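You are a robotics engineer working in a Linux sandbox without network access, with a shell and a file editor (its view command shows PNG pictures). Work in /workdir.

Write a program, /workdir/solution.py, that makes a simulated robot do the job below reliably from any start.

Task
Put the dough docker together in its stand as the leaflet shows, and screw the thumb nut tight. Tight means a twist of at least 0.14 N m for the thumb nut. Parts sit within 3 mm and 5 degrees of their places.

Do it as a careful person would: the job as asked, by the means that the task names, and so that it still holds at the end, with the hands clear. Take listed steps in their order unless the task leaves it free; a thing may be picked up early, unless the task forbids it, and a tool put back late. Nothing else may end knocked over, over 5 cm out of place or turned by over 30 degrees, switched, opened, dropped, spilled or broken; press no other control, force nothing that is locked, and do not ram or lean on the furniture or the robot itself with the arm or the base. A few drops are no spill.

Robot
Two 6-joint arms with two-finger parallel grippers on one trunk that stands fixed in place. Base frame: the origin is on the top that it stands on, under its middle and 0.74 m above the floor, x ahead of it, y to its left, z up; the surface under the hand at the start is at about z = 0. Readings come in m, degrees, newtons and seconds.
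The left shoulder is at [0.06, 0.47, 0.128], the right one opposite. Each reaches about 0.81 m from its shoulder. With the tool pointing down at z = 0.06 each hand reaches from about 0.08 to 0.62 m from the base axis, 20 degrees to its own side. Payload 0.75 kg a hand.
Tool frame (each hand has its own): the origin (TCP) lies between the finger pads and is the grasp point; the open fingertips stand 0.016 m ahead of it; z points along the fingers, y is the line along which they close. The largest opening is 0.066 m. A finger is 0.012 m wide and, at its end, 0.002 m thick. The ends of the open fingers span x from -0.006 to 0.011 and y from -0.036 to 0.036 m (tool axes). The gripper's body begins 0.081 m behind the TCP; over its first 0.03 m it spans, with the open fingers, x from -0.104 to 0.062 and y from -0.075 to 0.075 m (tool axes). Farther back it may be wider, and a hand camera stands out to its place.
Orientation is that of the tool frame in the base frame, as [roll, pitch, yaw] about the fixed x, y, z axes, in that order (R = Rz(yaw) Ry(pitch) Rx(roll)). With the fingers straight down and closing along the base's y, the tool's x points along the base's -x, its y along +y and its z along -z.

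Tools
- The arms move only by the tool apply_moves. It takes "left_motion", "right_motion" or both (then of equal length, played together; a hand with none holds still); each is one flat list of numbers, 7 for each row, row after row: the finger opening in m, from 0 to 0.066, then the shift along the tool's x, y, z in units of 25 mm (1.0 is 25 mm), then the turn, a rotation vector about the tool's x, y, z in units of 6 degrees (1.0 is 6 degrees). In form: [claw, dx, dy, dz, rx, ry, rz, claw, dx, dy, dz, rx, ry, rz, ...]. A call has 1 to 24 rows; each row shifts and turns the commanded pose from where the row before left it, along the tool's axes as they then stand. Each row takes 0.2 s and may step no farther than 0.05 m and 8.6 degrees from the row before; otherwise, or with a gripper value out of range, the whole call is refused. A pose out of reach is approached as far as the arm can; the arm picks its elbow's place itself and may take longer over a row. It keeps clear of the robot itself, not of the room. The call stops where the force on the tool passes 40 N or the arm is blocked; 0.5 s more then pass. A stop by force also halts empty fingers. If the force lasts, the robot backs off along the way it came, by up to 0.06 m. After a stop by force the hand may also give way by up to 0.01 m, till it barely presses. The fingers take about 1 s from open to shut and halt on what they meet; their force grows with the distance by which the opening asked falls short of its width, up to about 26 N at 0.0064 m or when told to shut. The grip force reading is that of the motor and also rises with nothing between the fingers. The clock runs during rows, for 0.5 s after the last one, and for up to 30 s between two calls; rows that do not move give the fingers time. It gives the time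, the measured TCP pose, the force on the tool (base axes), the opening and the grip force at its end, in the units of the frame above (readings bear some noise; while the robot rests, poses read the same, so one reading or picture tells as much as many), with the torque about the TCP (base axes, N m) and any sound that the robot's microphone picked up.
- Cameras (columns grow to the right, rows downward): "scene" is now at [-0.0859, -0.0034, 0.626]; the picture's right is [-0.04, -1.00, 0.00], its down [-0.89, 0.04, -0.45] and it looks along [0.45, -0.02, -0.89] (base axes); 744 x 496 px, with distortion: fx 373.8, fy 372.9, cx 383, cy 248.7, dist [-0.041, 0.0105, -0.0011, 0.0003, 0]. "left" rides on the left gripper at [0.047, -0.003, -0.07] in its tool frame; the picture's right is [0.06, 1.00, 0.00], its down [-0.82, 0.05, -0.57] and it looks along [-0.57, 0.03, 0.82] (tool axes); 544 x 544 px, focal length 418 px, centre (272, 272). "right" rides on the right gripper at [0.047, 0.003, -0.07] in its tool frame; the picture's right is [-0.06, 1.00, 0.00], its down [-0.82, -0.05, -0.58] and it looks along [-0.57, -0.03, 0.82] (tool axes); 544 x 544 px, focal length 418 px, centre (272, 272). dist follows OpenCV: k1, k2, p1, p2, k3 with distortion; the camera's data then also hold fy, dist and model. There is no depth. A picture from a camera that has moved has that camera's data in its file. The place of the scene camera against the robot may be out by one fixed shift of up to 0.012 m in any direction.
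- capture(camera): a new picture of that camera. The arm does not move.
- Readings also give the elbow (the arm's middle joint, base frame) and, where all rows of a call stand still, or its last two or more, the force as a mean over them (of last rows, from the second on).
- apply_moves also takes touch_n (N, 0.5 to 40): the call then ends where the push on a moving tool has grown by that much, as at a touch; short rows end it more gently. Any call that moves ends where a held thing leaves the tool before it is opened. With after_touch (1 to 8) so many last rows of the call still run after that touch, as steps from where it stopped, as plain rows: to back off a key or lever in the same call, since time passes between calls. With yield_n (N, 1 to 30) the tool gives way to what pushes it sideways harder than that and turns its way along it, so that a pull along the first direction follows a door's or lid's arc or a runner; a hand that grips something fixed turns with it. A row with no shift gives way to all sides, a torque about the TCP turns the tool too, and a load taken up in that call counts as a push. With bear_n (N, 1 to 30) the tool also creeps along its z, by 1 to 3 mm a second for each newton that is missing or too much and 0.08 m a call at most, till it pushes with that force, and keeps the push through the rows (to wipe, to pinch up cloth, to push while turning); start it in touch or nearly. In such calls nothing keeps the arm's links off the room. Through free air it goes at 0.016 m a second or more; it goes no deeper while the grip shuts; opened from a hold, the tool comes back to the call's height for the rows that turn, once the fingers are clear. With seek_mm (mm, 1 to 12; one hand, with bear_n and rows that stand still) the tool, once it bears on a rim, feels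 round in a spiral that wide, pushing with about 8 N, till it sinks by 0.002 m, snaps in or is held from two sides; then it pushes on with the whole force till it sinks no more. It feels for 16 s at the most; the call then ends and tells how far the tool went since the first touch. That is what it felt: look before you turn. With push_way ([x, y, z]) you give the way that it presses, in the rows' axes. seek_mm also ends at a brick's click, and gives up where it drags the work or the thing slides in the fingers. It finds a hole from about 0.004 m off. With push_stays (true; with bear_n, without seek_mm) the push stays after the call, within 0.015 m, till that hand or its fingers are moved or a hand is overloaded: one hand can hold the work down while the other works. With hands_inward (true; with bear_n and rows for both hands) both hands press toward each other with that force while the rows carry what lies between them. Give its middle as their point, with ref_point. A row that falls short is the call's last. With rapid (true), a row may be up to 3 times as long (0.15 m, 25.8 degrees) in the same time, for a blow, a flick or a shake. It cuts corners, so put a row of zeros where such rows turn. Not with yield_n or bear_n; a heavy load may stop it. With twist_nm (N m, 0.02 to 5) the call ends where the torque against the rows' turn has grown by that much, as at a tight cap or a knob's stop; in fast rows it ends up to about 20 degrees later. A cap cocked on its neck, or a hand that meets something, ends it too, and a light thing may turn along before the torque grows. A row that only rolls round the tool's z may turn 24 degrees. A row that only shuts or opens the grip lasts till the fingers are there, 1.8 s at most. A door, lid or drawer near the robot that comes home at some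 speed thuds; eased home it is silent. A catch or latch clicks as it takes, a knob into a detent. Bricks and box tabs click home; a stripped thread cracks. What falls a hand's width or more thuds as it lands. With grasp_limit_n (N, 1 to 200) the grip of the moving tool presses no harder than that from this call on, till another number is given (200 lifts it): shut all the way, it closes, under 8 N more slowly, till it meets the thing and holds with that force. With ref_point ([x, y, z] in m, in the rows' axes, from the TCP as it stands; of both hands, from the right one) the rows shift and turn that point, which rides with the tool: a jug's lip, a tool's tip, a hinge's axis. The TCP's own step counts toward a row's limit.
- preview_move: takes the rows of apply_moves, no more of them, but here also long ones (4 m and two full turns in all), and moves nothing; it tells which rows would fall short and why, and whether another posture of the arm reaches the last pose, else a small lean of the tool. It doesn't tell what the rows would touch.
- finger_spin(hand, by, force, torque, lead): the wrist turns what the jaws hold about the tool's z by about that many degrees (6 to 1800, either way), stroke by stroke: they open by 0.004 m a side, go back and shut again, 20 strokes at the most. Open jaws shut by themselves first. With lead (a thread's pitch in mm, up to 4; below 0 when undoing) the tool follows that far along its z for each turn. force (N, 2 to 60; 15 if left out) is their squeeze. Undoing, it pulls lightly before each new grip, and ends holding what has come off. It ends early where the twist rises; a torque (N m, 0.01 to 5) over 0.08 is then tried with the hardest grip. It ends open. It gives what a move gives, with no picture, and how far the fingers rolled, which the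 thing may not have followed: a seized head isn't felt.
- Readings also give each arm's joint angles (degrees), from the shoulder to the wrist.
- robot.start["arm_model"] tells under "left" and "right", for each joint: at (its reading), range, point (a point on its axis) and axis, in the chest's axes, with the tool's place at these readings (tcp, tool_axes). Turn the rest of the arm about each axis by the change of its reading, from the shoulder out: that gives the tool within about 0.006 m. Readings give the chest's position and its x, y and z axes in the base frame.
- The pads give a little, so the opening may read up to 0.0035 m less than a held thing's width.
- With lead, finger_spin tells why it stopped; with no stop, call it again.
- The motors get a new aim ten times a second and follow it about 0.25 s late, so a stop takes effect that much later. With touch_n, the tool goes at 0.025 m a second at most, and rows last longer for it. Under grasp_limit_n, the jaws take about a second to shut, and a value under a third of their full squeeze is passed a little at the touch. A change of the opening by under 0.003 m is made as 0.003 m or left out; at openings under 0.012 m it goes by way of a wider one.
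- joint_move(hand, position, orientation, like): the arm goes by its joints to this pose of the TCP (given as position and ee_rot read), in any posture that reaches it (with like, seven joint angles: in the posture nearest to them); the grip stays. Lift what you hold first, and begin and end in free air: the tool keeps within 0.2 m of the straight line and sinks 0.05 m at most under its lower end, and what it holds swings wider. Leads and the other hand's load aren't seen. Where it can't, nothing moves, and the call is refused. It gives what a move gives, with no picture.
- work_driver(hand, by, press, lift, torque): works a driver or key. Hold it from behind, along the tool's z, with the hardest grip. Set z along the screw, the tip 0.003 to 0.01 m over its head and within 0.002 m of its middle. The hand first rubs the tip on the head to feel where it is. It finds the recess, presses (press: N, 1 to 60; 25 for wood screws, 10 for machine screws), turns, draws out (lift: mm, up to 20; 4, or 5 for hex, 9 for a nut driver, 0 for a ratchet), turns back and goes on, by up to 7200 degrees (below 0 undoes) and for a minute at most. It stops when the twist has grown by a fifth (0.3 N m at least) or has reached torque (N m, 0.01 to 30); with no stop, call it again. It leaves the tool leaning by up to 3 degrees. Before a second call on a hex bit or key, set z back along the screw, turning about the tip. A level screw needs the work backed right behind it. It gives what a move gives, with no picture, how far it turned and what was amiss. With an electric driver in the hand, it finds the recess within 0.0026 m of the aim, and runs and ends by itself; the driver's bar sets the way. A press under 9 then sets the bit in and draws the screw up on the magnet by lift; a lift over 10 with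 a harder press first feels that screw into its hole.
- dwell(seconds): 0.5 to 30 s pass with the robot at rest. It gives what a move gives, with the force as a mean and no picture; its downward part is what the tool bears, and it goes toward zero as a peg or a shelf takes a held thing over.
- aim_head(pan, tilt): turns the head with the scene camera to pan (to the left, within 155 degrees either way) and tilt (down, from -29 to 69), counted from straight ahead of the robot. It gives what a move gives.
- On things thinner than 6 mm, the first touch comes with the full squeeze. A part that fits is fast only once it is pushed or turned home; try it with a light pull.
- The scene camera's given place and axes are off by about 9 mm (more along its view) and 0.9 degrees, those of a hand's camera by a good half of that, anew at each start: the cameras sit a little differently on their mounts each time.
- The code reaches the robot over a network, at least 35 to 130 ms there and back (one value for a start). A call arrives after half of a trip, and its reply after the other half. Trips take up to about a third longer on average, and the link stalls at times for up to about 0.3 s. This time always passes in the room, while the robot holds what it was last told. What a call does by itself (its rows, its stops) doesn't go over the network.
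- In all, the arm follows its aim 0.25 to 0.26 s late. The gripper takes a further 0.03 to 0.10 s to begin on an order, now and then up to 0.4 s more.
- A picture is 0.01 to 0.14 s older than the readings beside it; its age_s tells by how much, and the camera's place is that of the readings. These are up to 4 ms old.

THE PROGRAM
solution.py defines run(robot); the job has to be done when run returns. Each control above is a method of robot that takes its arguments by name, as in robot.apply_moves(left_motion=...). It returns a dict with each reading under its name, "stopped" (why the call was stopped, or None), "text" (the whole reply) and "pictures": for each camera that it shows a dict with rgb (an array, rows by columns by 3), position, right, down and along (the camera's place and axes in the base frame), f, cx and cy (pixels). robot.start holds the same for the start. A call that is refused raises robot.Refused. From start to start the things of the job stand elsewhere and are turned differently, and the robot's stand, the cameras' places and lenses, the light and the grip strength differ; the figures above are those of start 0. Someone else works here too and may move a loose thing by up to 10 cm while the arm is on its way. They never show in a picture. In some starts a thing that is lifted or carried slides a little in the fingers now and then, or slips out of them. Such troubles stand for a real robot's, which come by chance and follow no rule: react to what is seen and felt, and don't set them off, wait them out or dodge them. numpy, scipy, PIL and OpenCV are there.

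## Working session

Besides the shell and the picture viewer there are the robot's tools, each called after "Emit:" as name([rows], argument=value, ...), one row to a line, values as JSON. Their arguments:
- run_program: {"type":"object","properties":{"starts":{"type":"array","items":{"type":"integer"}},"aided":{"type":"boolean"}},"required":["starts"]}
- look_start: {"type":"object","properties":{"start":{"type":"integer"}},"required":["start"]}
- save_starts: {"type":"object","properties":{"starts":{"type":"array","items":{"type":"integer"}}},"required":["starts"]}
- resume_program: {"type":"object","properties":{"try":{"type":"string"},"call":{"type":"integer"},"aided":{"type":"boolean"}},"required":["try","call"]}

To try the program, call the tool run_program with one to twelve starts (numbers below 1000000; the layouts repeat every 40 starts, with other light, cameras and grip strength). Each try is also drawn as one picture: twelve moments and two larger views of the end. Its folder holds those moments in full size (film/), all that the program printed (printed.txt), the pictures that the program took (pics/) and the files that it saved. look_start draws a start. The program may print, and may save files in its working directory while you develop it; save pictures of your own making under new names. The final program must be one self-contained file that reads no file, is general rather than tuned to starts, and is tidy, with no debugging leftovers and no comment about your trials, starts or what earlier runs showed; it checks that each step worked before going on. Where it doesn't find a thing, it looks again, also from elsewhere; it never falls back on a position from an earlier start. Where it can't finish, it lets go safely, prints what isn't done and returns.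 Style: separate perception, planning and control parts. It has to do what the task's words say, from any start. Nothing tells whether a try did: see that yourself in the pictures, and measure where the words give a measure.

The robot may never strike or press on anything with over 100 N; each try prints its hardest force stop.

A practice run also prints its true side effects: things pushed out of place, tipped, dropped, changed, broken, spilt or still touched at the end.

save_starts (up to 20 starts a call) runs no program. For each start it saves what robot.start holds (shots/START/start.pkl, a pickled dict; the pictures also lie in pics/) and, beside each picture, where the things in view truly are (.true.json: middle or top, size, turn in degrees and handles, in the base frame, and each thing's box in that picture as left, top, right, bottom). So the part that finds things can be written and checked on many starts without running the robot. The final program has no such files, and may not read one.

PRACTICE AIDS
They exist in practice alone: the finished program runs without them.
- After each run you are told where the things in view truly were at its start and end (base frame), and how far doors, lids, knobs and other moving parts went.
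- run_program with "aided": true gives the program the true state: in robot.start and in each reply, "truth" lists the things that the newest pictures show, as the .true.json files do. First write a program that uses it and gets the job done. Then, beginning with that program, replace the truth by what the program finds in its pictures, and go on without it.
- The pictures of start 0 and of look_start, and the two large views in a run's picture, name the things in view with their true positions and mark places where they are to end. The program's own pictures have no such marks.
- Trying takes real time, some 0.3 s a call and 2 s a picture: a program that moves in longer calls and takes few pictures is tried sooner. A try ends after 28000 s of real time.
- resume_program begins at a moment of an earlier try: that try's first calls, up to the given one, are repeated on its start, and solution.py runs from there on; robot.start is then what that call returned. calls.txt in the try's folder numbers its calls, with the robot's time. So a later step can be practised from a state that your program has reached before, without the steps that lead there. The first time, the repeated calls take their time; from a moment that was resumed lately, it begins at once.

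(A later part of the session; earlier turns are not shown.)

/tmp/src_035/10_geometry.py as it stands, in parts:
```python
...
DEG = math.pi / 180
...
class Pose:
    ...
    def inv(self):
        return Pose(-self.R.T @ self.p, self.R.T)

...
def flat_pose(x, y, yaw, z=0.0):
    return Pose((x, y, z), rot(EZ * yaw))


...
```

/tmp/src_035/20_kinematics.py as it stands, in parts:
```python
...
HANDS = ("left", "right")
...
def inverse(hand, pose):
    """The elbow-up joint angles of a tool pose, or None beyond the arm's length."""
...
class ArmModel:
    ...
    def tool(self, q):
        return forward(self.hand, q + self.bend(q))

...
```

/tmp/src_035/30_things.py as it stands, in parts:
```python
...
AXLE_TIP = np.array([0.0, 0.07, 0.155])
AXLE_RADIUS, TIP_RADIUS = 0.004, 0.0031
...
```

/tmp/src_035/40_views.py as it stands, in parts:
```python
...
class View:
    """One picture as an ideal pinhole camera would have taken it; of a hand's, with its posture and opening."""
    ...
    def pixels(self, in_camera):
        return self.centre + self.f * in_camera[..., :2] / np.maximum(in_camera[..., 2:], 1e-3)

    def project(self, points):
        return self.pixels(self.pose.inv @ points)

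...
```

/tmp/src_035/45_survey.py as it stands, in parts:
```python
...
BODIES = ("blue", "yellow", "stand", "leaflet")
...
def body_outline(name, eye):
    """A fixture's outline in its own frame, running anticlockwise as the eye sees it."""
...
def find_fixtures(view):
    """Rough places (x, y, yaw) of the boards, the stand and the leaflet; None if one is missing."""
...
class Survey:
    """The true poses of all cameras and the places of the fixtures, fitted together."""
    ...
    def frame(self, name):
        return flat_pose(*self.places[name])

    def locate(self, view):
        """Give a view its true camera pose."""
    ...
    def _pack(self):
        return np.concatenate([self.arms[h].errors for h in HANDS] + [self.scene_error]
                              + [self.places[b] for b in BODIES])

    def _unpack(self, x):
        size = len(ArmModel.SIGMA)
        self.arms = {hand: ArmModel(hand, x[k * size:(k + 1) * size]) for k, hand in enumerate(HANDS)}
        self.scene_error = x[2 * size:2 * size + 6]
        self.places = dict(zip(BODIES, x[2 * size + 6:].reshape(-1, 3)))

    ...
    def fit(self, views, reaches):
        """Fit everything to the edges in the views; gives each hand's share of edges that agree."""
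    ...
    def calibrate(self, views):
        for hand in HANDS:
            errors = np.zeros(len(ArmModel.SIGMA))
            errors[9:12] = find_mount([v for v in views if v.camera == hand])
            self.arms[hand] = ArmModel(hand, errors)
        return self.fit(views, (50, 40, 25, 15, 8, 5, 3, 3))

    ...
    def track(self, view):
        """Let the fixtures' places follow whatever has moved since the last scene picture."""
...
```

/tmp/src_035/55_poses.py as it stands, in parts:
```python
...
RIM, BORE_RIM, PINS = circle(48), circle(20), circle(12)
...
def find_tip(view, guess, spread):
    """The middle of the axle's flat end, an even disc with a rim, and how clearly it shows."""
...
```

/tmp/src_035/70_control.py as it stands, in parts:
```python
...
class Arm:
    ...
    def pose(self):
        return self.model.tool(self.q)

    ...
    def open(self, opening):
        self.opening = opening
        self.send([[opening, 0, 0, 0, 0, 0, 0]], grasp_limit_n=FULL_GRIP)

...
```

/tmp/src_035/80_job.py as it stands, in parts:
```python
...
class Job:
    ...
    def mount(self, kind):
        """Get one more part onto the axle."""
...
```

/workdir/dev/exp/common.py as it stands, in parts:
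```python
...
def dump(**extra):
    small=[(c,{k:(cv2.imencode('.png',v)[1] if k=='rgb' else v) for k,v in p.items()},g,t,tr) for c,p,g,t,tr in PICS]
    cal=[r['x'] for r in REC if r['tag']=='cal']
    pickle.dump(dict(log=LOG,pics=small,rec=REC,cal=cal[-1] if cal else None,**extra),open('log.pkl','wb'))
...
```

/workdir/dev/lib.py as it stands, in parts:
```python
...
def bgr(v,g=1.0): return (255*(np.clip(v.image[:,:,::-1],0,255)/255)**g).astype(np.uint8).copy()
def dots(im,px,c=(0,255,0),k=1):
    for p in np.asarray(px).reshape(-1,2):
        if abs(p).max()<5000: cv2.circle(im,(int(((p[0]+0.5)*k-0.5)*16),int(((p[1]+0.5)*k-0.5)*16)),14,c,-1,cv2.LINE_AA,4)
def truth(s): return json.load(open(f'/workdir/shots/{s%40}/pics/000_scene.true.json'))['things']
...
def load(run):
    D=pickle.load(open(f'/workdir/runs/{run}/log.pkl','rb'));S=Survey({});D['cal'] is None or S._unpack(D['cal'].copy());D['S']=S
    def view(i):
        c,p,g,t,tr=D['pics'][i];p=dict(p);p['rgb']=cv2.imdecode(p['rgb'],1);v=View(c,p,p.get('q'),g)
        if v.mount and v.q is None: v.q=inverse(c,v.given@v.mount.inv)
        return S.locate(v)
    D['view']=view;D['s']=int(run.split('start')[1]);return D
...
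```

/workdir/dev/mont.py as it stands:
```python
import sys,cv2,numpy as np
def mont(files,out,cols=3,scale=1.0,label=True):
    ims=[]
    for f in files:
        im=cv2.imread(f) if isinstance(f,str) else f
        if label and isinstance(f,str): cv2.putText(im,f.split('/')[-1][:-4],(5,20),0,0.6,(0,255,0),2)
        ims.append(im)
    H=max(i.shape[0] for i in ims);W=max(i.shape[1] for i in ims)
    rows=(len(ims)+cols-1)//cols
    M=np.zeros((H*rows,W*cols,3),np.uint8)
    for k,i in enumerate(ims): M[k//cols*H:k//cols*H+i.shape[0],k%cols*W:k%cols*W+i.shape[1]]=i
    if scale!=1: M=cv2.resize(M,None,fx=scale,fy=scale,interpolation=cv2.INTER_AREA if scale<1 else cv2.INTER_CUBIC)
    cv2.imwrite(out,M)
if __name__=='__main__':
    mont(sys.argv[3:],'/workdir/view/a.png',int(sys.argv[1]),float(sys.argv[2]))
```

```bash
cd /workdir; cat dev/src/30_things.py dev/src/40_views.py; cat dev/lib.py; ls runs/035_start1018 runs/035_start1018/pics | head -60; cat runs/035_start1018/printed.txt; nproc
```

```text
# =============================================================================
# The things of the job
# =============================================================================

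class Kind:
    """A sort of part: a round body about its z axis, perhaps with pins round it or a dome on top."""

    def __init__(self, name, hub, height, pins=0.0, dome=0.0):
        self.name, self.hub, self.height, self.radius = name, hub, height, hub + pins
        top = height / 2
        cap = [(0.6 * hub, top - 0.33 * dome)] if dome else []
        self.profile = np.array([(0, -top), (hub, -top), (hub, top - dome)] + cap + [(0, top)])


WHEEL = Kind("pin wheel", 0.015, 0.012, pins=0.011)
RING = Kind("spacer ring", 0.0105, 0.010)
BUSH = Kind("end bush", 0.016, 0.009)
NUT = Kind("thumb nut", 0.013, 0.017, dome=0.003)
KINDS = (WHEEL, RING, BUSH, NUT)
LEAFLET_ORDER = (BUSH,) + (WHEEL, RING) * 4 + (WHEEL, BUSH, NUT)
PIN_PITCH = 30 * DEG
THREAD_LENGTH = 0.008                                # how far the nut sinks from resting on the axle to its seat
TIGHT = 0.14                                         # N m
BORE_RADIUS = 0.0044
FLAT = 8 * DEG                                       # a part tilted less than this lies flat
TURNED_OVER = Pose(R=rot(EX * math.pi))

BOARD_HEIGHT = 0.008
SLABS = {"blue": (0.27, 0.19, BOARD_HEIGHT), "yellow": (0.27, 0.15, BOARD_HEIGHT), "stand": (0.09, 0.22, 0.008)}
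LEAFLET_WIDTH, LEAFLET_RUN, LEAFLET_HEIGHT = 0.42, 0.1, 0.265
# In the stand's frame:
AXLE_TIP = np.array([0.0, 0.07, 0.155])
AXLE_RADIUS, TIP_RADIUS = 0.004, 0.0031
SHOULDER_HEIGHT = 0.026                              # where the first part comes to lie
STAND_BOXES = (((-0.018, 0.008, 0), (0.018, 0.092, 0.022)),             # socket
               ((-0.011, 0.018, 0), (0.011, 0.028, 0.097)),             # the frame's upright
               ((-0.013, -0.114, 0.072), (0.013, 0.028, 0.099)),        # handle
               ((-0.021, -0.084, 0), (0.021, -0.056, 0.089)))           # its rest


class Part:
    """A part where it lies. The pose's z points out of its upper (the nut's closed) face."""

    def __init__(self, kind, pose, support=0.0):
        self.kind, self.pose, self.support = kind, pose, support

    @property
    def tilt(self):
        return angle_between(self.pose.axis, EZ)


# =============================================================================
# Perception: pictures and edges
# =============================================================================

class View:
    """One picture as an ideal pinhole camera would have taken it; of a hand's, with its posture and opening."""

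    def __init__(self, camera, picture, q=None, gap=MAX_GAP):
        self.camera, self.q, self.gap = camera, q, gap
        self.f, self.centre = picture["f"], np.array([picture["cx"], picture["cy"]])
        rgb = np.ascontiguousarray(picture["rgb"])
        if "dist" in picture:
            lens = np.array([[self.f, 0, picture["cx"]], [0, picture.get("fy", self.f), picture["cy"]], [0, 0, 1]])
            ideal = lens.copy()
            ideal[1, 1] = self.f
            rgb = cv2.undistort(rgb, lens, np.asarray(picture["dist"], float), None, ideal)
        self.image = cv2.GaussianBlur(rgb.astype(np.float32), (0, 0), 0.7)
        u, _, vt = np.linalg.svd(np.array([picture["right"], picture["down"], picture["along"]], float).T)
        self.given = self.pose = Pose(picture["position"], u @ vt)
        self.mount = CAMERA_MOUNT.get(camera)

    @property
    def tool(self):
        return self.pose @ self.mount.inv

    def pixels(self, in_camera):
        return self.centre + self.f * in_camera[..., :2] / np.maximum(in_camera[..., 2:], 1e-3)

    def project(self, points):
        return self.pixels(self.pose.inv @ points)

    def on_level(self, px, z):
        """Where the rays through pixels meet a level plane."""
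        px = np.asarray(px, float)
        rays = np.concatenate([(px - self.centre) / self.f, np.ones(px.shape[:-1] + (1,))], -1) @ self.pose.R.T
        return self.pose.p + rays * (z - self.pose.p[2]) / np.minimum(rays[..., 2:], -1e-3)

    def in_frame(self, px, margin=3):
        return np.all((px > margin) & (px < np.array(self.image.shape[1::-1]) - 1 - margin), axis=-1)

    def sees(self, px, margin=3):
        """Which pixels lie in the frame and clear of the hand's own fingers."""
        clear = self.in_frame(px, margin)
        for side in (-1, 1) if self.mount else ():
            corners = self.pixels(self.mount.inv @ finger_corners(side, self.gap))
            behind = True
            for a, b in zip(corners, corners[1:]):
                along = unit(b - a)
                behind = behind & (side * ((px - a) @ (along[1], -along[0])) > -margin)
            clear = clear & ~behind
        return clear


def finger_corners(side, gap):
    return (FINGER_OUTLINE + (0, gap / 2, 0)) * (1, side, 1)


def sample(image, px):
    """Bilinear samples of an image at an array of pixel positions."""
    flat = px.reshape(-1, 2).astype(np.float32)
    rows = np.resize(flat, (len(flat) // 1024 + 1, 1024, 2)) if len(flat) else np.zeros((1, 1, 2), np.float32)
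    values = cv2.remap(image, rows, None, cv2.INTER_LINEAR, borderMode=cv2.BORDER_REPLICATE)
    return values.reshape((-1,) + image.shape[2:])[:len(flat)].reshape(px.shape[:-1] + image.shape[2:])


def edge_normals(view, placed, points, tangents):
    """Pixels of outline points and the picture's normals to the right of their tangents."""
    px = view.pixels(placed @ points)
    along = unit(view.pixels(placed @ (points + tangents * 1e-5)) - px)
    return px, np.stack([-along[..., 1], along[..., 0]], -1)


def find_edges(image, px, normals, reach):
    """The steepest step near each pixel along its normal, and how steep it is.

    In a one-channel image only falling steps count, in a colour image any.
    """
    steps = np.arange(-reach - 1, reach + 1.01, 0.5)
    profile = sample(image, px[:, None] + normals[:, None] * steps[:, None])
    fall = profile[:, :-2] - profile[:, 2:]
    fall = np.linalg.norm(fall, axis=2) if fall.ndim == 3 else fall
    steps = steps[1:-1]
    best = 1 + np.argmax((fall * (1 - 0.5 * (steps / (reach + 1)) ** 2))[:, 1:-1], axis=1)
    before, peak, after = (fall[np.arange(len(px)), best + k] for k in (-1, 0, 1))
    shift = np.clip(0.5 * (before - after) / np.minimum(before - 2 * peak + after, -1e-6), -1, 1)
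    return px + normals * (steps[best] + 0.5 * shift)[:, None], peak


def polyline(corners, spacing):
    """Points and tangents along straight edges, keeping off their ends."""
    points, tangents = [], []
    for a, b in corners:
        count = max(4, int(np.linalg.norm(b - a) / spacing))
        points.append(a + (np.arange(1, count + 1) / (count + 1))[:, None] * (b - a))
        tangents.append(np.tile(unit(b - a), (count, 1)))
    return np.vstack(points), np.vstack(tangents)


import glob,pickle,json,sys,time
sys.path.insert(0,'/workdir/dev')
_src=''.join(open(f).read() for f in sorted(glob.glob('/workdir/dev/src/*.py')))
open('/workdir/dev/_all.py','w').write(_src)
from _all import *
import _all
from mont import mont
np.set_printoptions(precision=4,suppress=True,linewidth=170)
def bgr(v,g=1.0): return (255*(np.clip(v.image[:,:,::-1],0,255)/255)**g).astype(np.uint8).copy()
def dots(im,px,c=(0,255,0),k=1):
    for p in np.asarray(px).reshape(-1,2):
        if abs(p).max()<5000: cv2.circle(im,(int(((p[0]+0.5)*k-0.5)*16),int(((p[1]+0.5)*k-0.5)*16)),14,c,-1,cv2.LINE_AA,4)
def truth(s): return json.load(open(f'/workdir/shots/{s%40}/pics/000_scene.true.json'))['things']
def start(s): return pickle.load(open(f'/workdir/shots/{s}/start.pkl','rb'))
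def true_parts(s):
    T=truth(s);out=[]
    S=true_survey(s)
    for t in T:
        k=[k for k in KINDS if k.name==t['name']]
        if not k: continue
        c=np.array(t['centre']);R=rot(EZ*t['yaw']*DEG)
        if t['tilt']>3:
            best=None
            for n in ('blue','yellow'):
                F=S.frame(n);l=F.inv@c;h=np.array(SLABS[n][:2])/2
                d=np.abs(l[:2])-h;i=np.argmax(d)
                if best is None or d[i]<best[0]: best=(d[i],F.R[:,i]*np.sign(l[i]))
            R=rot(np.cross(EZ,best[1])*t['tilt']*DEG)@R
        out.append(Part(k[0],Pose(c,R)))
    return out
def true_survey(s):
    cal=pickle.load(open('/workdir/dev/scene_cal.pkl','rb'));S=Survey({});S._unpack(cal[s%40].copy());T=truth(s)
    for n in ('blue','yellow','stand','leaflet'):
        t=[t for t in T if n in t['name']]
        if t:
            t=t[0];yaw=wrap(t['yaw']*DEG+math.pi/2,math.pi)
            S.places[n]=np.r_[np.array(t['centre'][:2])-(heading(yaw)[:2]*0.0965 if n=='leaflet' else 0),yaw]
    return S
def load(run):
    D=pickle.load(open(f'/workdir/runs/{run}/log.pkl','rb'));S=Survey({});D['cal'] is None or S._unpack(D['cal'].copy());D['S']=S
    def view(i):
        c,p,g,t,tr=D['pics'][i];p=dict(p);p['rgb']=cv2.imdecode(p['rgb'],1);v=View(c,p,p.get('q'),g)
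        if v.mount and v.q is None: v.q=inverse(c,v.given@v.mount.inv)
        return S.locate(v)
    D['view']=view;D['s']=int(run.split('start')[1]);return D
def runs(n): return sorted((r.split('/')[-1] for r in glob.glob(f'/workdir/runs/{n:03d}_start*')),key=lambda r:int(r.split('start')[1]))
def draw_part(v,part,camera=None,r=60,k=2,text=''):
    fr=(camera or v.pose).inv@part.pose;c=v.pixels(fr.p)
    im=cv2.resize(cv2.getRectSubPix(bgr(v),(2*r,2*r),tuple(map(float,c))),None,fx=k,fy=k,interpolation=cv2.INTER_CUBIC)
    for o,col in ((silhouette,(0,255,0)),(face_lines,(255,0,255))):
        px=v.pixels(fr@o(part.kind,fr.inv.p)[0]);dots(im,px[v.sees(px)]-c+r-0.5,col,k)
    cv2.putText(im,text,(2,12),0,0.42,(0,0,0),3);cv2.putText(im,text,(2,12),0,0.42,(255,255,255),1)
    return im
runs/035_start1018:
calls.txt
film
film.png
pics
printed.txt
solution.py

runs/035_start1018/pics:
000_left.json
000_left.png
000_right.json
000_right.png
000_scene.json
000_scene.png
012_left.json
012_left.png
016_left.json
016_left.png
021_left.json
021_left.png
026_left.json
026_left.png
031_left.json
031_left.png
035_left.json
035_left.png
040_left.json
040_left.png
044_left.json
044_left.png
049_left.json
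049_left.png
059_right.json
059_right.png
063_right.json
063_right.png
068_right.json
068_right.png
072_right.json
072_right.png
077_right.json
077_right.png
081_right.json
081_right.png
086_right.json
086_right.png
090_right.json
090_right.png
095_right.json
095_right.png
1002_scene.json
1002_scene.png
100_scene.json
100_scene.png
1012_right.json
1012_right.png
1016_right.json
1016_right.png
101_scene.json
Setback: the end bush does not go on the axle.
Setback: the end bush does not go on the axle.
Setback: the end bush does not go on the axle.
Setback: the end bush does not go on the axle.
Setback: the end bush does not go on the axle.
Setback: the end bush does not go on the axle.
Setback: the end bush does not go on the axle.
Setback: the end bush does not go on the axle.
Setback: the end bush does not go on the axle.
Setback: the end bush does not go on the axle.
Setback: the end bush does not go on the axle.
Setback: the end bush does not go on the axle.
Not finished: the end bush could not be put on. Still to be fitted: end bush, pin wheel, spacer ring, pin wheel, spacer ring, pin wheel, spacer ring, pin wheel, spacer ring, pin wheel, end bush, thumb nut.
2
```

View /workdir/runs/035_start1018/pics/000_scene.png

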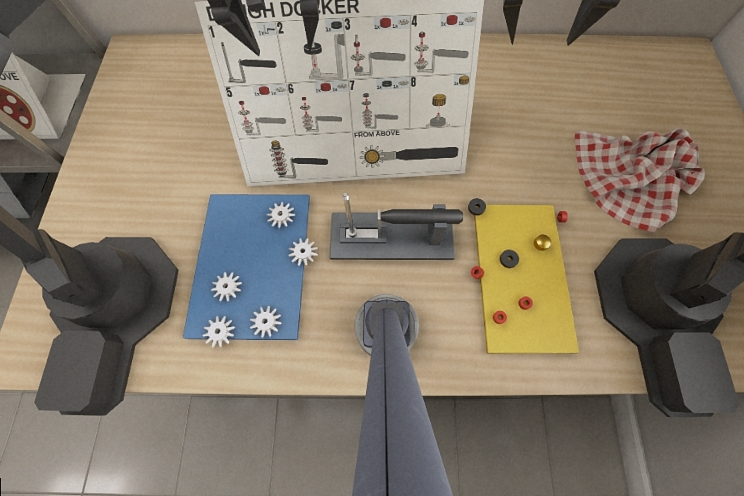

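```bash
cd /workdir/dev; cat > chk_stand.py <<'EOF'
from lib import *
import os
def scene(path):
    j=json.load(open(path+'.json')); 
    j['rgb']=cv2.imread(path+'.png')[:,:,::-1]
    return View('scene',j)
def true_stand(s):
    t=[t for t in truth(s) if 'stand' in t['name']][0]; return np.array(t['centre'][:2])
if __name__=='__main__':
    v=scene('/workdir/runs/035_start1018/pics/000_scene')
    pl=find_fixtures(v); print(pl, true_stand(1018))
    S=Survey(dict(pl)); S.fit([v],(6,3)); print(S.places,S.scene_error)
    im=bgr(v)
    for n in BODIES:
        for P,c in ((pl,(0,0,255)),):
            F=flat_pose(*P[n]); dots(im,v.given and v.pixels(v.given.inv@(F@body_outline(n,F.inv@v.given.p)[0])),c)
    cv2.imwrite('/tmp/o.png',cv2.resize(im[120:380,150:620],None,fx=2.5,fy=2.5))
EOF
cat ../runs/035_start1018/pics/000_scene.json; python3 chk_stand.py
```

```text
{"position": [-0.0951, 0.0002, 0.6191], "right": [0.0026, -1.0, 0.0], "down": [-0.932, -0.0025, -0.3624], "along": [0.3624, 0.001, -0.932], "f": 369.9, "cx": 383.0, "cy": 248.7, "fy": 369.1, "dist": [-0.041, 0.0105, -0.0011, 0.0003, 0], "model": "radial", "age_s": 0.028}{'blue': array([0.1153, 0.2316, 0.    ]), 'yellow': array([ 0.0923, -0.2455,  0.    ]), 'stand': array([ 0.1758, -0.017 ,  0.    ]), 'leaflet': array([0.2938, 0.053 , 0.0698])} [ 0.167 -0.01 ]
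{'blue': array([ 0.1168,  0.2351, -0.0021]), 'yellow': array([ 0.096 , -0.2473, -0.0006]), 'stand': array([ 0.1716, -0.0162,  0.0362]), 'leaflet': array([0.2895, 0.0507, 0.0718])} [-0.0035  0.0051 -0.0003  0.0001 -0.      0.0062]
```

View /tmp/o.png

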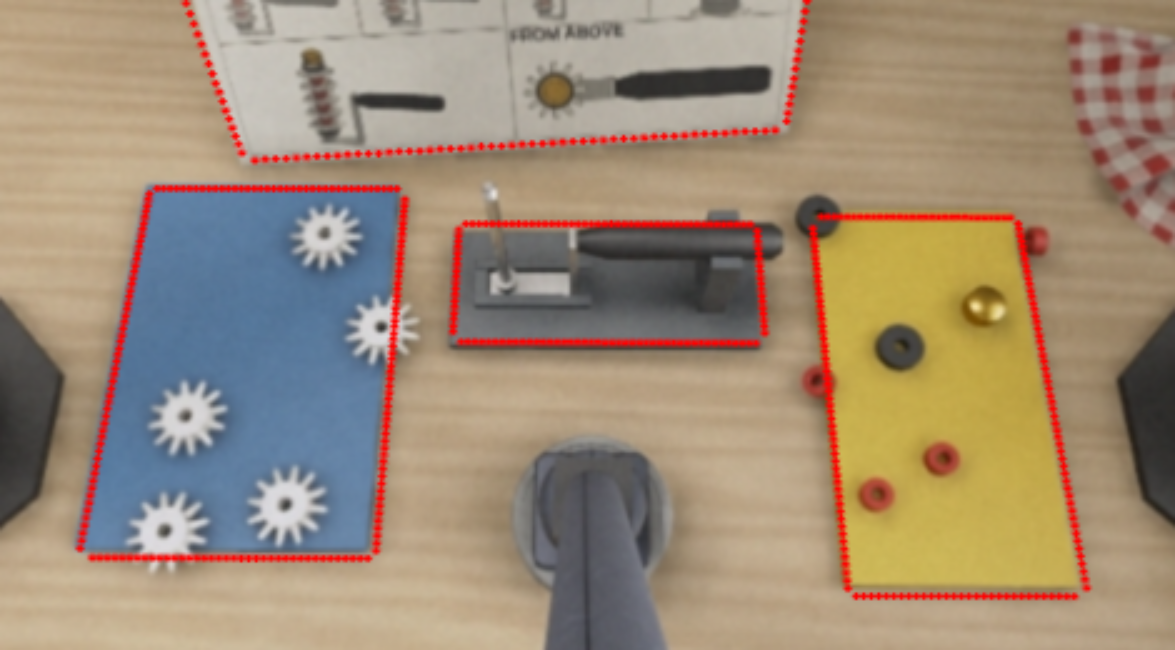

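```bash
cd /workdir/dev; cat ../runs/035_start1018/pics/012_left.json; echo; ls ../runs/035_start1018/pics/*scene.png | sed 's/.*\///' | sort -n | head -8; sed -n 1,14p ../runs/035_start1018/calls.txt | cut -c1-300; cat src/20_kinematics.py; sed -n 1,110p src/60_planning.py
```

```text
{"position": [0.266, 0.3061, 0.1899], "right": [0.0629, -0.998, -0.0013], "down": [-0.8598, -0.055, 0.5078], "along": [-0.5068, -0.0308, -0.8615], "f": 418.1, "cx": 272.0, "cy": 272.0, "age_s": 0.043}
000_scene.png
100_scene.png
101_scene.png
146_scene.png
165_scene.png
184_scene.png
202_scene.png
220_scene.png
1 1.6 s preview_move
2 3.2 s apply_moves
3 4.0 s joint_move
4 4.0 s preview_move
5 5.6 s apply_moves
6 6.4 s joint_move
7 6.6 s preview_move
8 11.2 s apply_moves
9 12.2 s dwell
10 12.3 s capture
11 12.4 s preview_move
12 14.0 s apply_moves
13 15.1 s dwell
14 15.1 s capture
# =============================================================================
# The robot's build
# =============================================================================

HANDS = ("left", "right")
SHOULDER = np.array([0.06, 0.47, 0.128])            # the left one; the right is its mirror image
UPPER_ARM = np.array([0.06, 0.0, 0.3])
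FOREARM = 0.3
WRIST_TO_TCP = 0.2
MIRROR = np.diag([1.0, -1.0, 1.0])
# The first joint meets the robot's body at 76.4 degrees; the second is held where the elbow stays over the table.
JOINT_LOW = np.array([-20, -36, 25, -170, 15, -170]) * DEG
JOINT_HIGH = np.array([75.6, 68, 174, 170, 124, 170]) * DEG
JOINT_LEEWAY = 0.5 * DEG                             # for small corrections to a planned posture
MAX_GAP = 0.066
MAST_LEAN = 16 * DEG
CAMERA_MOUNT = {
    "left": Pose((0.0473, -0.0028, -0.07), rot(np.array([-28.10, -26.45, 83.63]) * DEG)),
    "right": Pose((0.0473, 0.0028, -0.07), rot(np.array([-26.89, -28.53, 90.22]) * DEG)),
}
# A finger's outline as its hand camera sees it; y counts outwards from half the opening.
FINGER_OUTLINE = np.array([[13.98, 12.28, -8.0], [9.02, 0.41, 17.7], [-0.86, -0.08, 16.53],
                           [-16.07, 4.18, -25.0]]) * MM


def chain(hand, q):
    """Joint axes, points on them, and the tool's pose."""
    swivel = rot(EZ * -q[0])
    upper = swivel @ rot(EY * q[1])
    fore = upper @ rot(EY * q[2])
    rolled = fore @ rot(EZ * -q[3])
    tool = rolled @ rot(EY * q[4]) @ rot(EZ * -q[5])
    elbow = SHOULDER + upper @ UPPER_ARM
    wrist = elbow + FOREARM * fore[:, 2]
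    axes = np.array([-EZ, swivel[:, 1], swivel[:, 1], -fore[:, 2], rolled[:, 1], -tool[:, 2]])
    points = np.array([SHOULDER, SHOULDER, elbow, wrist, wrist, wrist])
    tcp = wrist + WRIST_TO_TCP * tool[:, 2]
    if hand == "right":
        return -axes @ MIRROR, points @ MIRROR, Pose(MIRROR @ tcp, MIRROR @ tool @ MIRROR)
    return axes, points, Pose(tcp, tool)


def forward(hand, q):
    return chain(hand, q)[2]


def inverse(hand, pose):
    """The elbow-up joint angles of a tool pose, or None beyond the arm's length."""
    p, R = (pose.p, pose.R) if hand == "left" else (MIRROR @ pose.p, MIRROR @ pose.R @ MIRROR)
    wrist = p - WRIST_TO_TCP * R[:, 2] - SHOULDER
    upper, offset = np.linalg.norm(UPPER_ARM), math.atan2(UPPER_ARM[0], UPPER_ARM[2])
    cosine = (wrist @ wrist - upper ** 2 - FOREARM ** 2) / (2 * upper * FOREARM)
    if abs(cosine) > 1.02:
        return None
    cosine = np.clip(cosine, -1, 1)                  # the reading of a stretched arm may lie just beyond
    bend = math.acos(cosine)
    swivel = math.atan2(-wrist[1], wrist[0])
    lift = (math.atan2(math.hypot(wrist[0], wrist[1]), wrist[2]) - offset
            - math.atan2(FOREARM * math.sin(bend), upper + FOREARM * cosine))
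    W = (rot(EZ * -swivel) @ rot(EY * (lift + bend + offset))).T @ R
    return np.array([swivel, lift, bend + offset, -math.atan2(W[1, 2], W[0, 2]),
                     math.acos(np.clip(W[2, 2], -1, 1)), -math.atan2(W[2, 1], -W[2, 0])])


def gravity_torques(hand, q):
    """The moments of the arm's own weight about its joints, in N m."""
    axes, points, tool = chain(hand, q)
    shoulder, elbow, wrist = points[1:4]
    masses = ((0.8, 0.3 * shoulder + 0.7 * elbow, 2), (0.75, 0.4 * elbow + 0.6 * wrist, 3),
              (0.7, tool @ (-0.012, 0, -0.11), 6))
    torques = np.zeros(6)
    for mass, centre, joints in masses:
        lever = centre - points[:joints]
        torques[:joints] += 9.81 * mass * (axes[:joints, 1] * lever[:, 0] - axes[:joints, 0] * lever[:, 1])
    return torques


class ArmModel:
    """Where a hand and its camera truly are at given motor angles.

    The errors are: six joint offsets, the camera's turn and shift on its mount,
    and how far four joints give per N m of the arm's weight.
    """

    SIGMA = np.r_[np.array([1.5, 1, 1, 3, 3, 3]) * DEG, [0.4 * DEG] * 3, [5 * MM] * 3,
                  np.array([0.3, 0.3, 1.0, 1.0]) * DEG]

    def __init__(self, hand, errors=None):
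        self.hand = hand
        self.errors = np.zeros(len(self.SIGMA)) if errors is None else errors
        self.mount = CAMERA_MOUNT[hand].nudged(self.errors[6:12])

    def bend(self, q):
        return self.errors[:6] + np.r_[0, self.errors[12:16], 0] * gravity_torques(self.hand, q)

    def tool(self, q):
        return forward(self.hand, q + self.bend(q))

    def motors(self, pose, leeway=0.0):
        """The motor angles that put the tool at a pose, or None if they are out of range."""
        true = inverse(self.hand, pose)
        if true is None:
            return None
        q = true - self.bend(true - self.errors[:6])
        return q if np.all((q > JOINT_LOW - leeway) & (q < JOINT_HIGH + leeway)) else None


# =============================================================================
# Planning: what is in the way, and routes round it
# =============================================================================

TRAVEL_MARGIN = 0.014
# Sections through a finger: z, the span in x, the span in y beyond half the opening, and a padding.
FINGER_SECTIONS = np.array([[17, -1, 9, 0, 2, 0], [9, -4, 11, 1, 5, 0.3], [0, -7, 13, 2, 9, 1], [-11, -11, 15, 3, 14, 2],
                            [-24, -16, 20, 4, 19, 3.5], [-38, -21, 26, 5, 25, 5], [-52, -24, 28, 5, 29, 6],
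                            [-66, -24, 28, 2, 32, 6]]) * MM
GRIPPER_BOXES = np.array([[[-21, -75, -104], [21, 75, -81]], [[-30, -30, -140], [25, 30, -104]],
                          [[-106, -21, -142], [-30, 21, -104]], [[40, -14, -92], [62, 14, -68]]]) * MM


def box_points(low, high, spacing):
    """Points on the faces of a box."""
    axes = [np.linspace(a, b, int(math.ceil((b - a) / spacing)) + 1) for a, b in zip(low, high)]
    points = np.array(list(itertools.product(*axes)))
    return points[np.any((points == low) | (points == high), axis=1)]


def spheres(points, radius):
    return np.c_[points, np.full(len(points), radius)]


GRIPPER_BODY = np.vstack([spheres(box_points(low, high, 0.019), 0.007) for low, high in GRIPPER_BOXES]
                         + [spheres(np.outer([-0.15, -0.18, -0.205], EZ), 0.052)])


def finger_spheres(gap):
    return np.array([(x, side * (gap / 2 + y), z, padding) for z, x0, x1, y0, y1, padding in FINGER_SECTIONS
                     for x in (x0, (x0 + x1) / 2, x1) for y in (y0, y1) for side in (-1, 1)])


def part_spheres(part):
    """Spheres along a part's outer rim."""
    radius = part.kind.height / 2
    rim = np.array([heading(a) for a in np.arange(12) * PIN_PITCH]) * (part.kind.radius - 0.8 * radius)
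    return spheres(part.pose @ rim, radius)


def box(frame, low, high):
    """A solid, as its pose, its half sizes and the radius by which its upright edges are rounded off."""
    return frame @ Pose(np.add(low, high) / 2), np.subtract(high, low) / 2, 0.0


def cylinder(frame, radius, bottom, top):
    return frame @ Pose(EZ * (bottom + top) / 2), EZ * (top - bottom) / 2, radius


def part_solid(part, padding=0.0):
    half = part.kind.height / 2 + padding
    return cylinder(part.pose, part.kind.radius + padding, -half, half)


def ground_solids(survey):
    slabs = [box(survey.frame(name), (-x / 2, -y / 2, -0.02), (x / 2, y / 2, z)) for name, (x, y, z) in SLABS.items()]
    return slabs + [box(Pose(), (-2, -2, -1), (2, 2, 0))]


def axle_solids(survey, mounted):
    """The axle and the parts on it."""
    foot = survey.frame("stand") @ Pose(AXLE_TIP * (1, 1, 0))
    tops = SHOULDER_HEIGHT + np.cumsum([kind.height for kind in mounted])
    stack = [cylinder(foot, kind.radius, 0, top) for kind, top in zip(mounted, tops)]
    return stack[-3:] + [cylinder(foot, AXLE_RADIUS, 0, AXLE_TIP[2])]


def standing_solids(survey):
    """The stand with the docker's frame, the leaflet, and the robot's mast and bases."""
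    stand = survey.frame("stand")
    sheet = survey.frame("leaflet") @ Pose(R=rot(EY * math.atan2(LEAFLET_RUN, LEAFLET_HEIGHT)))
    solids = [box(stand, low, high) for low, high in STAND_BOXES]
    solids += [box(sheet, (0, -LEAFLET_WIDTH / 2, 0), (0.1, LEAFLET_WIDTH / 2, math.hypot(LEAFLET_RUN, LEAFLET_HEIGHT))),
               cylinder(Pose(), 0.046, 0, 0.08), cylinder(Pose(R=rot(EY * -MAST_LEAN)), 0.036, 0, 0.6)]
    for foot in (Pose(SHOULDER * (1, 1, 0)), Pose(SHOULDER * (1, -1, 0))):
        solids += [cylinder(foot, 0.1, 0, 0.012), cylinder(foot, 0.062, 0, 0.17)]
    return solids


class Obstacles:
    def __init__(self, solids):
        self.R = np.array([pose.R for pose, _, _ in solids])
        self.p = np.array([pose.p for pose, _, _ in solids])
        self.half = np.array([half for _, half, _ in solids])
        self.rounding = np.array([rounding for _, _, rounding in solids])

    def distances(self, points):
        """The distance of each point from the nearest solid, below zero inside one."""
        x, y, z = np.moveaxis(np.abs((points - self.p[:, None]) @ self.R) - self.half[:, None], 2, 0)

        def joined(a, b):
            return np.hypot(np.maximum(a, 0), np.maximum(b, 0)) + np.minimum(np.maximum(a, b), 0)

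        return joined(joined(x, y) - self.rounding[:, None], z).min(axis=0)

    def clearance(self, balls):
        return np.min(self.distances(balls[:, :3]) - balls[:, 3])


ARM_BASE = Obstacles([box(Pose(SHOULDER * (1, 1, 0)), (-0.2, -0.102, 0), (0.102, 0.102, 0.082))])


def poses_between(start, end):
    turn = rotvec(end.R @ start.R.T)
    steps = int(max(np.linalg.norm(end.p - start.p) / 0.008, np.linalg.norm(turn) / (4 * DEG))) + 1
    return [start.nudged(np.r_[turn, end.p - start.p] * (k + 1) / steps) for k in range(steps)]


class Pilot:
    """Plans for one arm, with its fingers at one opening and perhaps a part between them."""
```

```bash
cd /workdir/dev; cat > replay_cal.py <<'EOF'
from lib import *
import os,re
def pic(path):
    j=json.load(open(path+'.json')); j['rgb']=cv2.imread(path+'.png')[:,:,::-1]; return j
def getview(run,name):
    c=name.split('_')[1]; v=View(c,pic(f'/workdir/runs/{run}/pics/{name}'))
    if v.mount: v.q=inverse(c,v.given@v.mount.inv)
    return v
def names(run):
    return sorted((os.path.basename(p)[:-4] for p in glob.glob(f'/workdir/runs/{run}/pics/*.png')),key=lambda n:int(n.split('_')[0]))
def true_stand(s):
    t=[t for t in truth(s) if 'stand' in t['name']][0]; return np.array(t['centre'][:2])
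def survey_names(run):
    N=[n for n in names(run) if not n.startswith('000')]
    k=next(i for i,n in enumerate(N) if 'scene' in n)
    return N[:k+1],N[k+1:]
if __name__=='__main__':
    run=sys.argv[1]
    v=getview(run,'000_scene'); S=Survey(find_fixtures(v)); S.fit([v],(6,3)); print('first',S.places['stand'])
    A,B=survey_names(run)
    views=[getview(run,n) for n in A]
    print(S.calibrate(views)); print('cal',S.places, S.scene_error)
    for n in [n for n in B if 'scene' in n][:6]:
        v=S.locate(getview(run,n)); S.track(v); print(n,S.places['stand'],S.last_seen['stand'])
EOF
python3 replay_cal.py 035_start1018
```

```text
first [ 0.1716 -0.0162  0.0362]
{'left': np.float64(0.9486320491345617), 'right': np.float64(0.9711815561959655)}
cal {'blue': array([ 0.123 ,  0.2371, -0.0165]), 'yellow': array([ 0.0946, -0.2361, -0.0216]), 'stand': array([ 0.1695, -0.0145, -0.0169]), 'leaflet': array([0.2912, 0.0524, 0.0476])} [ 0.0136 -0.0098 -0.0149 -0.0055 -0.004  -0.0051]
101_scene [ 0.1695 -0.0145 -0.0169] (array([ 0.1696, -0.0135, -0.0171]), np.int64(92))
146_scene [ 0.1695 -0.0145 -0.0169] (array([ 0.1696, -0.0135, -0.0171]), np.int64(92))
165_scene [ 0.1695 -0.0145 -0.0169] (array([ 0.1696, -0.0135, -0.0171]), np.int64(92))
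184_scene [ 0.1695 -0.0145 -0.0169] (array([ 0.1696, -0.0135, -0.0171]), np.int64(92))
202_scene [ 0.1695 -0.0145 -0.0169] (array([ 0.1696, -0.0135, -0.0171]), np.int64(92))
220_scene [ 0.1695 -0.0145 -0.0169] (array([ 0.1696, -0.0135, -0.0171]), np.int64(92))
```

```bash
cd /workdir/dev; grep -n "def find_tip" -A48 src/55_poses.py; grep -n "def tip_lookouts" -B2 -A40 src/65_grasps.py; python3 - <<'EOF'
from replay_cal import *
A,B=survey_names('035_start1018'); print(B[:60])
EOF
```

```text
261:def find_tip(view, guess, spread):
262-    """The middle of the axle's flat end, an even disc with a rim, and how clearly it shows."""
263-    steps = np.arange(-spread, spread + 1e-4, 0.0003)
264-    centres = guess + np.array(list(itertools.product(steps, steps, [0])))
265-
266-    def shades(radius):
267-        return sample(view.image, view.project(centres[:, None] + radius * RIM[::2]))
268-
269-    face = np.concatenate([shades(0.0005), shades(0.0014), shades(TIP_RADIUS - 0.0007)], axis=1)
270-    shade = face.mean(1, keepdims=True)
271-    unevenness = np.linalg.norm(face - shade, axis=2).mean(1)
272-    rim = np.sqrt(np.linalg.norm(shades(TIP_RADIUS + 0.0004) - shades(TIP_RADIUS - 0.0003), axis=2)).mean(1) ** 2
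273-    clarity = rim / (unevenness + 3) * view.sees(view.project(centres))
274-    best, x = centres[clarity.argmax()], np.zeros(2)
275-    px, normals = edge_normals(view, view.pose.inv, best + TIP_RADIUS * RIM, np.cross(EZ, RIM))
276-    edges, strength = find_edges(view.image, px, normals, 1.5)
277-    keep = strength > 0.4 * np.median(strength)
278-    for _ in range(3):
279-        x = least_squares_step(lambda t: np.sum((view.project(best + np.r_[t, 0] + TIP_RADIUS * RIM) - edges) * normals, 1)[keep],
280-                               x, [0.0003] * 2, scale=0.6)
281-    return best + np.r_[x, 0], float(clarity.max())
282-
283-
222-
223-
224:def tip_lookouts(pilot, view, held, tip, level):
225-    """Tool poses near one at the tip, the best first, from which the camera of a view sees it past the part in the hand."""
226-    body, options, chosen = Obstacles([part_solid(held)]), [], []
227-    for shift in itertools.product(np.arange(-9, 10) * 0.005, np.arange(-9, 10) * 0.005, [LOOK_HEIGHT]):
228-        seen = level.shifted(shift).inv @ tip
229-        in_camera = view.mount.inv @ seen
230-        room = min(body.distances(np.linspace(view.mount.p, seen, 40)).min(), 0.008)
231-        while room > 0.004 and not view.sees(view.pixels(in_camera), (room + 0.002) * view.f / in_camera[2]):
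232-            room -= 0.001
233-        if room > 0.004:
234-            between_fingers = unit(in_camera)[1] > unit(view.mount.inv @ held.pose.p)[1]
235-            options.append((np.linalg.norm(shift) - 4 * room + 0.02 * between_fingers, level.shifted(shift)))
236-    for _, lookout in sorted(options, key=lambda option: option[0]):
237-        if all(np.linalg.norm(lookout.p - other.p) > 0.012 for other in chosen) and pilot.posture(lookout, 0.006) is not None:
238-            chosen.append(lookout)
239-    return chosen[:4]
240-
241-
242-def threading_attitudes(pilot, held, tip, stand):
243-    """Upright attitudes in which the part in the hand can go on the axle; a wheel's pins line up with the stand."""
244-    options = []
245-    for turn in np.arange(0, 2 * math.pi - 0.01, PIN_PITCH / (1 if held.kind is WHEEL else 2)):
246-        attitude = stand.R @ rot(EZ * turn)
247-        level = on_tip(held, tip, attitude)
248-        poses = level, level.shifted(-THREADING_DEPTH * EZ), level.shifted(LOOK_HEIGHT * EZ)
249-        postures = [pilot.posture(pose, 0.008) for pose in poses]
250-        if all(q is not None for q in postures):
251-            q = postures[0]
252-            cramped = max(max(0.0, 1 - joint_room(p) / (3 * DEG)) for p in postures)
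253-            stretched = max(0.0, 55 * DEG - q[2])
254-            options.append((2 * cramped + 2 * stretched + abs(q[3]) + 0.12 * gravity_torques(pilot.model.hand, q)[1]
255-                            + 0.05 * abs(q[5]), attitude))
256-    return [attitude for _, attitude in sorted(options, key=lambda option: option[0])]
257-
258-
259-def threadable_leans(pilot, kind, tip, stand):
260-    """Those leans of a grasp with which this arm can bring a part of a kind onto the axle."""
261-    in_hand = (Part(kind, Pose(PINCH, (rot(EZ * PIN_PITCH / 2) @ tool_attitude(0, lean)).T)) for lean in THREADING_LEANS[kind])
262-    return [lean for lean, held in zip(THREADING_LEANS[kind], in_hand) if threading_attitudes(pilot, held, tip, stand)]
263-
264-
['101_scene', '106_right', '112_right', '118_right', '127_right', '132_right', '135_right', '138_right', '142_right', '146_scene', '150_right', '154_right', '157_right', '160_right', '165_scene', '169_right', '173_right', '176_right', '179_right', '184_scene', '188_right', '191_right', '195_right', '198_right', '202_scene', '206_right', '209_right', '213_right', '216_right', '220_scene', '231_right', '235_right', '239_right', '244_scene', '248_right', '252_right', '257_right', '264_right', '270_right', '273_right', '276_right', '279_right', '284_scene', '288_right', '291_right', '294_right', '297_right', '302_scene', '306_right', '309_right', '312_right', '315_right', '320_scene', '324_right', '327_right', '330_right', '333_right', '338_scene', '342_right', '345_right']
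```

```bash
cd /workdir/dev; cat > tip1018.py <<'EOF'
from replay_cal import *
run='035_start1018'
v=getview(run,'000_scene'); S=Survey(find_fixtures(v)); S.fit([v],(6,3))
A,B=survey_names(run)
S.calibrate([getview(run,n) for n in A])
pickle.dump(S._pack(),open('/tmp/S1018.pkl','wb'))
guess=S.frame('stand')@AXLE_TIP
ims=[]
for n in ['132_right','135_right','138_right','142_right','150_right','154_right','157_right','160_right','270_right','273_right','276_right','279_right']:
    v=S.locate(getview(run,n)); v.gap=0.032
    tip,cl=find_tip(v,guess,0.007)
    tip2,cl2=find_tip(v,guess,0.02)
    print(n,(tip-guess)*1000,cl,(tip2-guess)*1000,cl2)
    c=v.project(guess);r=90;k=2
    im=cv2.resize(cv2.getRectSubPix(bgr(v),(2*r,2*r),tuple(map(float,c))),None,fx=k,fy=k,interpolation=cv2.INTER_CUBIC)
    dots(im,v.project(guess+TIP_RADIUS*RIM[::3])-c+r-0.5,(0,0,255),k)
    dots(im,v.project(tip+TIP_RADIUS*RIM[::3])-c+r-0.5,(0,255,0),k)
    ims.append(im)
cv2.imwrite('/tmp/o.png',np.vstack([np.hstack(ims[i:i+4]) for i in (0,4,8)]))
EOF
python3 tip1018.py
```

```text
132_right [-3.0813 -3.6807  0.    ] 2.0671253204345703 [-11.0309  -9.9429   0.    ] 2.2126033306121826
135_right [0.0273 6.6799 0.    ] 10.94586181640625 [0.0203 6.6874 0.    ] 11.649263381958008
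138_right [ 5.0119 -3.4206  0.    ] 1.391851782798767 [ 17.0291 -13.4277   0.    ] 2.2101502418518066
142_right [-0.4836  7.0347  0.    ] 17.032861709594727 [-0.4963  7.0227  0.    ] 17.761919021606445
150_right [ 2.2898 -3.4274  0.    ] 1.5738041400909424 [ -2.8556 -10.0365   0.    ] 2.1391777992248535
154_right [-0.182   6.9139  0.    ] 11.310505867004395 [-0.1778  6.9182  0.    ] 11.346739768981934
157_right [ 5.0606 -5.8079  0.    ] 1.3038856983184814 [-19.1271 -13.6059   0.    ] 2.3430213928222656
160_right [-0.9706  7.4857  0.    ] 7.938736915588379 [-0.9857  7.5196  0.    ] 14.914887428283691
270_right [-3.1249 -4.4169  0.    ] 1.2598634958267212 [ -1.4878 -10.6032   0.    ] 2.097815990447998
273_right [ 5.8284 -5.1748  0.    ] 1.090320348739624 [ 17.2329 -13.9364   0.    ] 2.385847568511963
276_right [-4.9739 -5.6368  0.    ] 2.362016439437866 [-5.0167 -5.7297  0.    ] 2.3157999515533447
279_right [-6.8531  1.3677  0.    ] 1.30034601688385 [  9.3053 -11.5348   0.    ] 2.36208176612854
```

View /tmp/o.png

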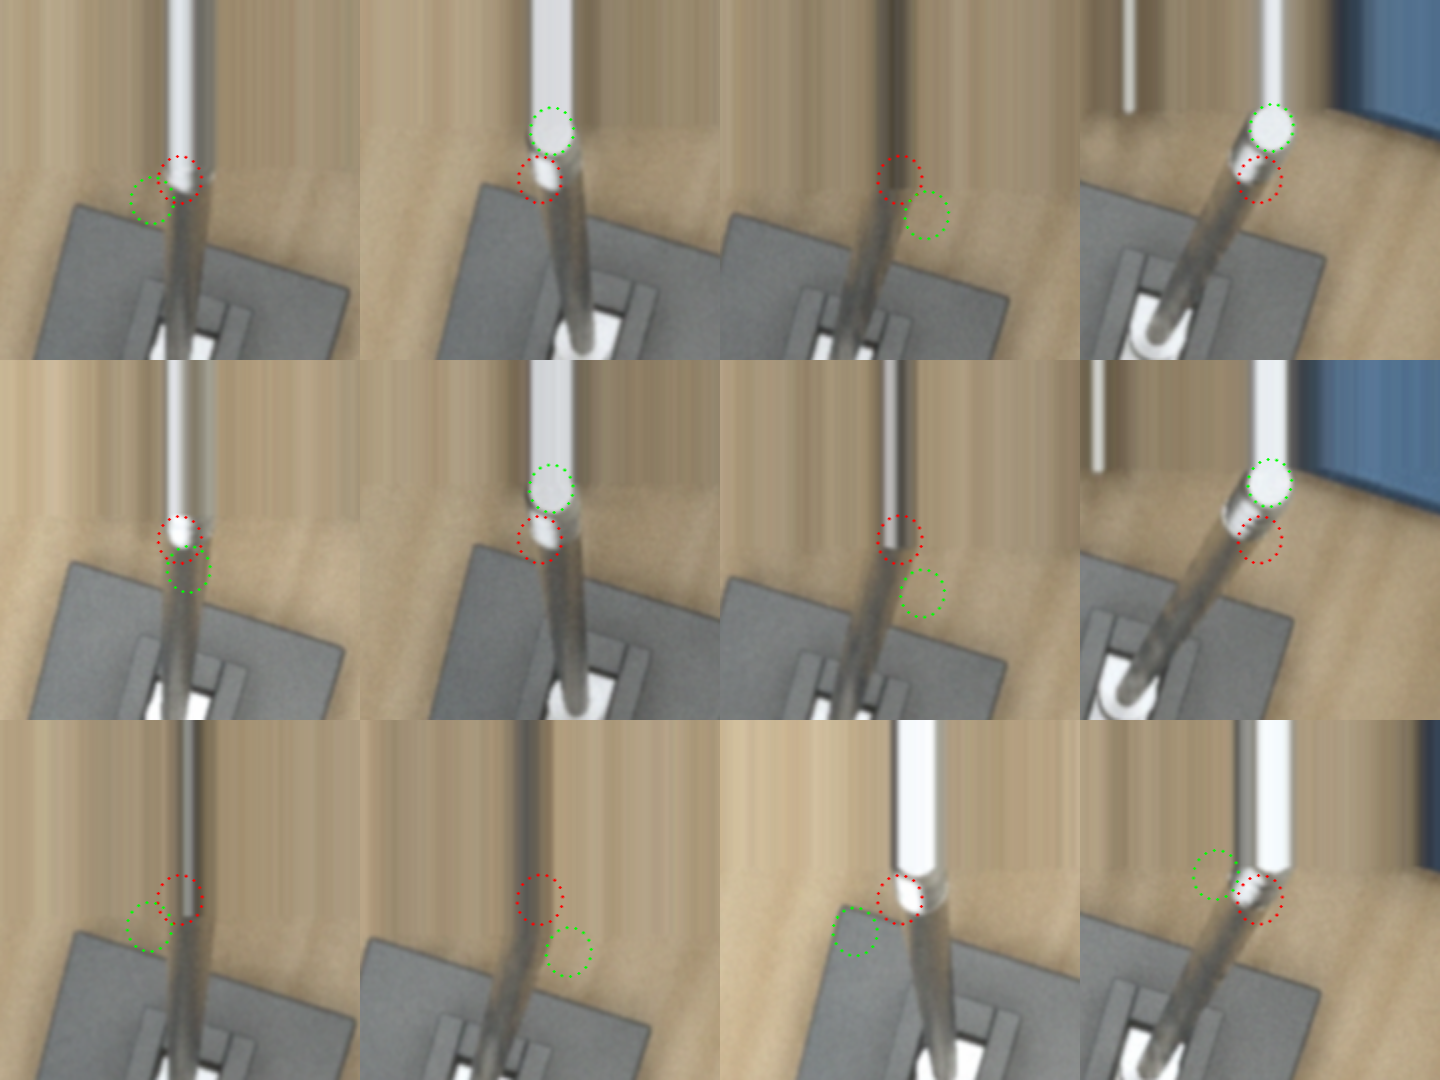

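```bash
cd /workdir/dev; cat > tip1018b.py <<'EOF'
from replay_cal import *
run='035_start1018'
S=Survey({}); S._unpack(pickle.load(open('/tmp/S1018.pkl','rb')))
for h in HANDS: print(h,(S.arms[h].errors[:9]/DEG).round(2),(S.arms[h].errors[9:12]*1000).round(1),(S.arms[h].errors[12:]/DEG).round(2))
F=S.frame('stand');guess=F@AXLE_TIP
ims=[]
for n in ['132_right','135_right','138_right','142_right']:
    v=S.locate(getview(run,n)); v.gap=0.032
    im=bgr(v)
    dots(im,v.project(guess+TIP_RADIUS*RIM[::3]),(0,0,255))
    dots(im,v.project(np.linspace(guess*(1,1,0.17),guess,12)),(0,255,255))
    dots(im,v.project(F@body_outline('stand',F.inv@v.pose.p)[0]),(0,255,0))
    print(n,(v.q/DEG).round(1),v.tool.p,v.tool.inv@guess,v.project(guess))
    ims.append(im)
cv2.imwrite('/tmp/o.png',np.vstack([np.hstack(ims[i:i+2]) for i in (0,2)]))
EOF
python3 tip1018b.py; grep -n "LOOK_HEIGHT =\|THREADING_LEANS =" -A3 src/*.py
```

```text
left [-0.59  0.44  0.21  3.23 -1.84  1.31 -0.09 -0.57  0.28] [ 4.6 -0.  -2.8] [-0.04 -0.22 -0.32  0.77]
right [-1.07  1.32 -0.93 -0.73  4.93  5.01 -0.38 -0.47  0.36] [ 7.7 -1.3 -5.2] [-0.04 -0.37 -0.56  0.75]
132_right [ 68.5   7.8  91.3  19.3  57.6 127.3] [ 0.1883 -0.0137  0.194 ] [0.0466 0.0055 0.0665] [284.1596   7.7933]
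135_right [ 67.5  10.2  88.2  19.8  58.6 126.6] [ 0.1989 -0.005   0.1935] [ 0.0424 -0.0073  0.0639] [240.8593  28.8858]
138_right [ 70.2   5.7  94.3  18.8  56.2 129.1] [ 0.1731 -0.0201  0.1928] [0.0482 0.0217 0.066 ] [341.389   -3.1251]
142_right [ 72.4   5.8  94.1  18.3  55.6 131.4] [ 0.1586 -0.0139  0.1939] [0.0379 0.0335 0.0625] [382.871   36.6712]
src/65_grasps.py:82:THREADING_LEANS = {kind: np.array([15, 9, 21, 3] if kind is WHEEL else [24, 30, 18, 36, 41]) * DEG for kind in KINDS}
src/65_grasps.py-83-ALL_LEANS = np.array(sorted(range(-177, 180, 3), key=lambda lean: abs(lean - 20))) * DEG
src/65_grasps.py-84-SLANTS = np.array([0, -3.5, 3.5, -7, 7]) * DEG
src/65_grasps.py-85-STEEPEST_TOOL = -0.38                                # the least downward share of the fingers' direction
--
src/65_grasps.py:197:LOOK_HEIGHT = 0.02                                   # of a part over the axle's tip while the tip is sought
src/65_grasps.py-198-THREADING_DEPTH = 0.02
src/65_grasps.py-199-
src/65_grasps.py-200-
```

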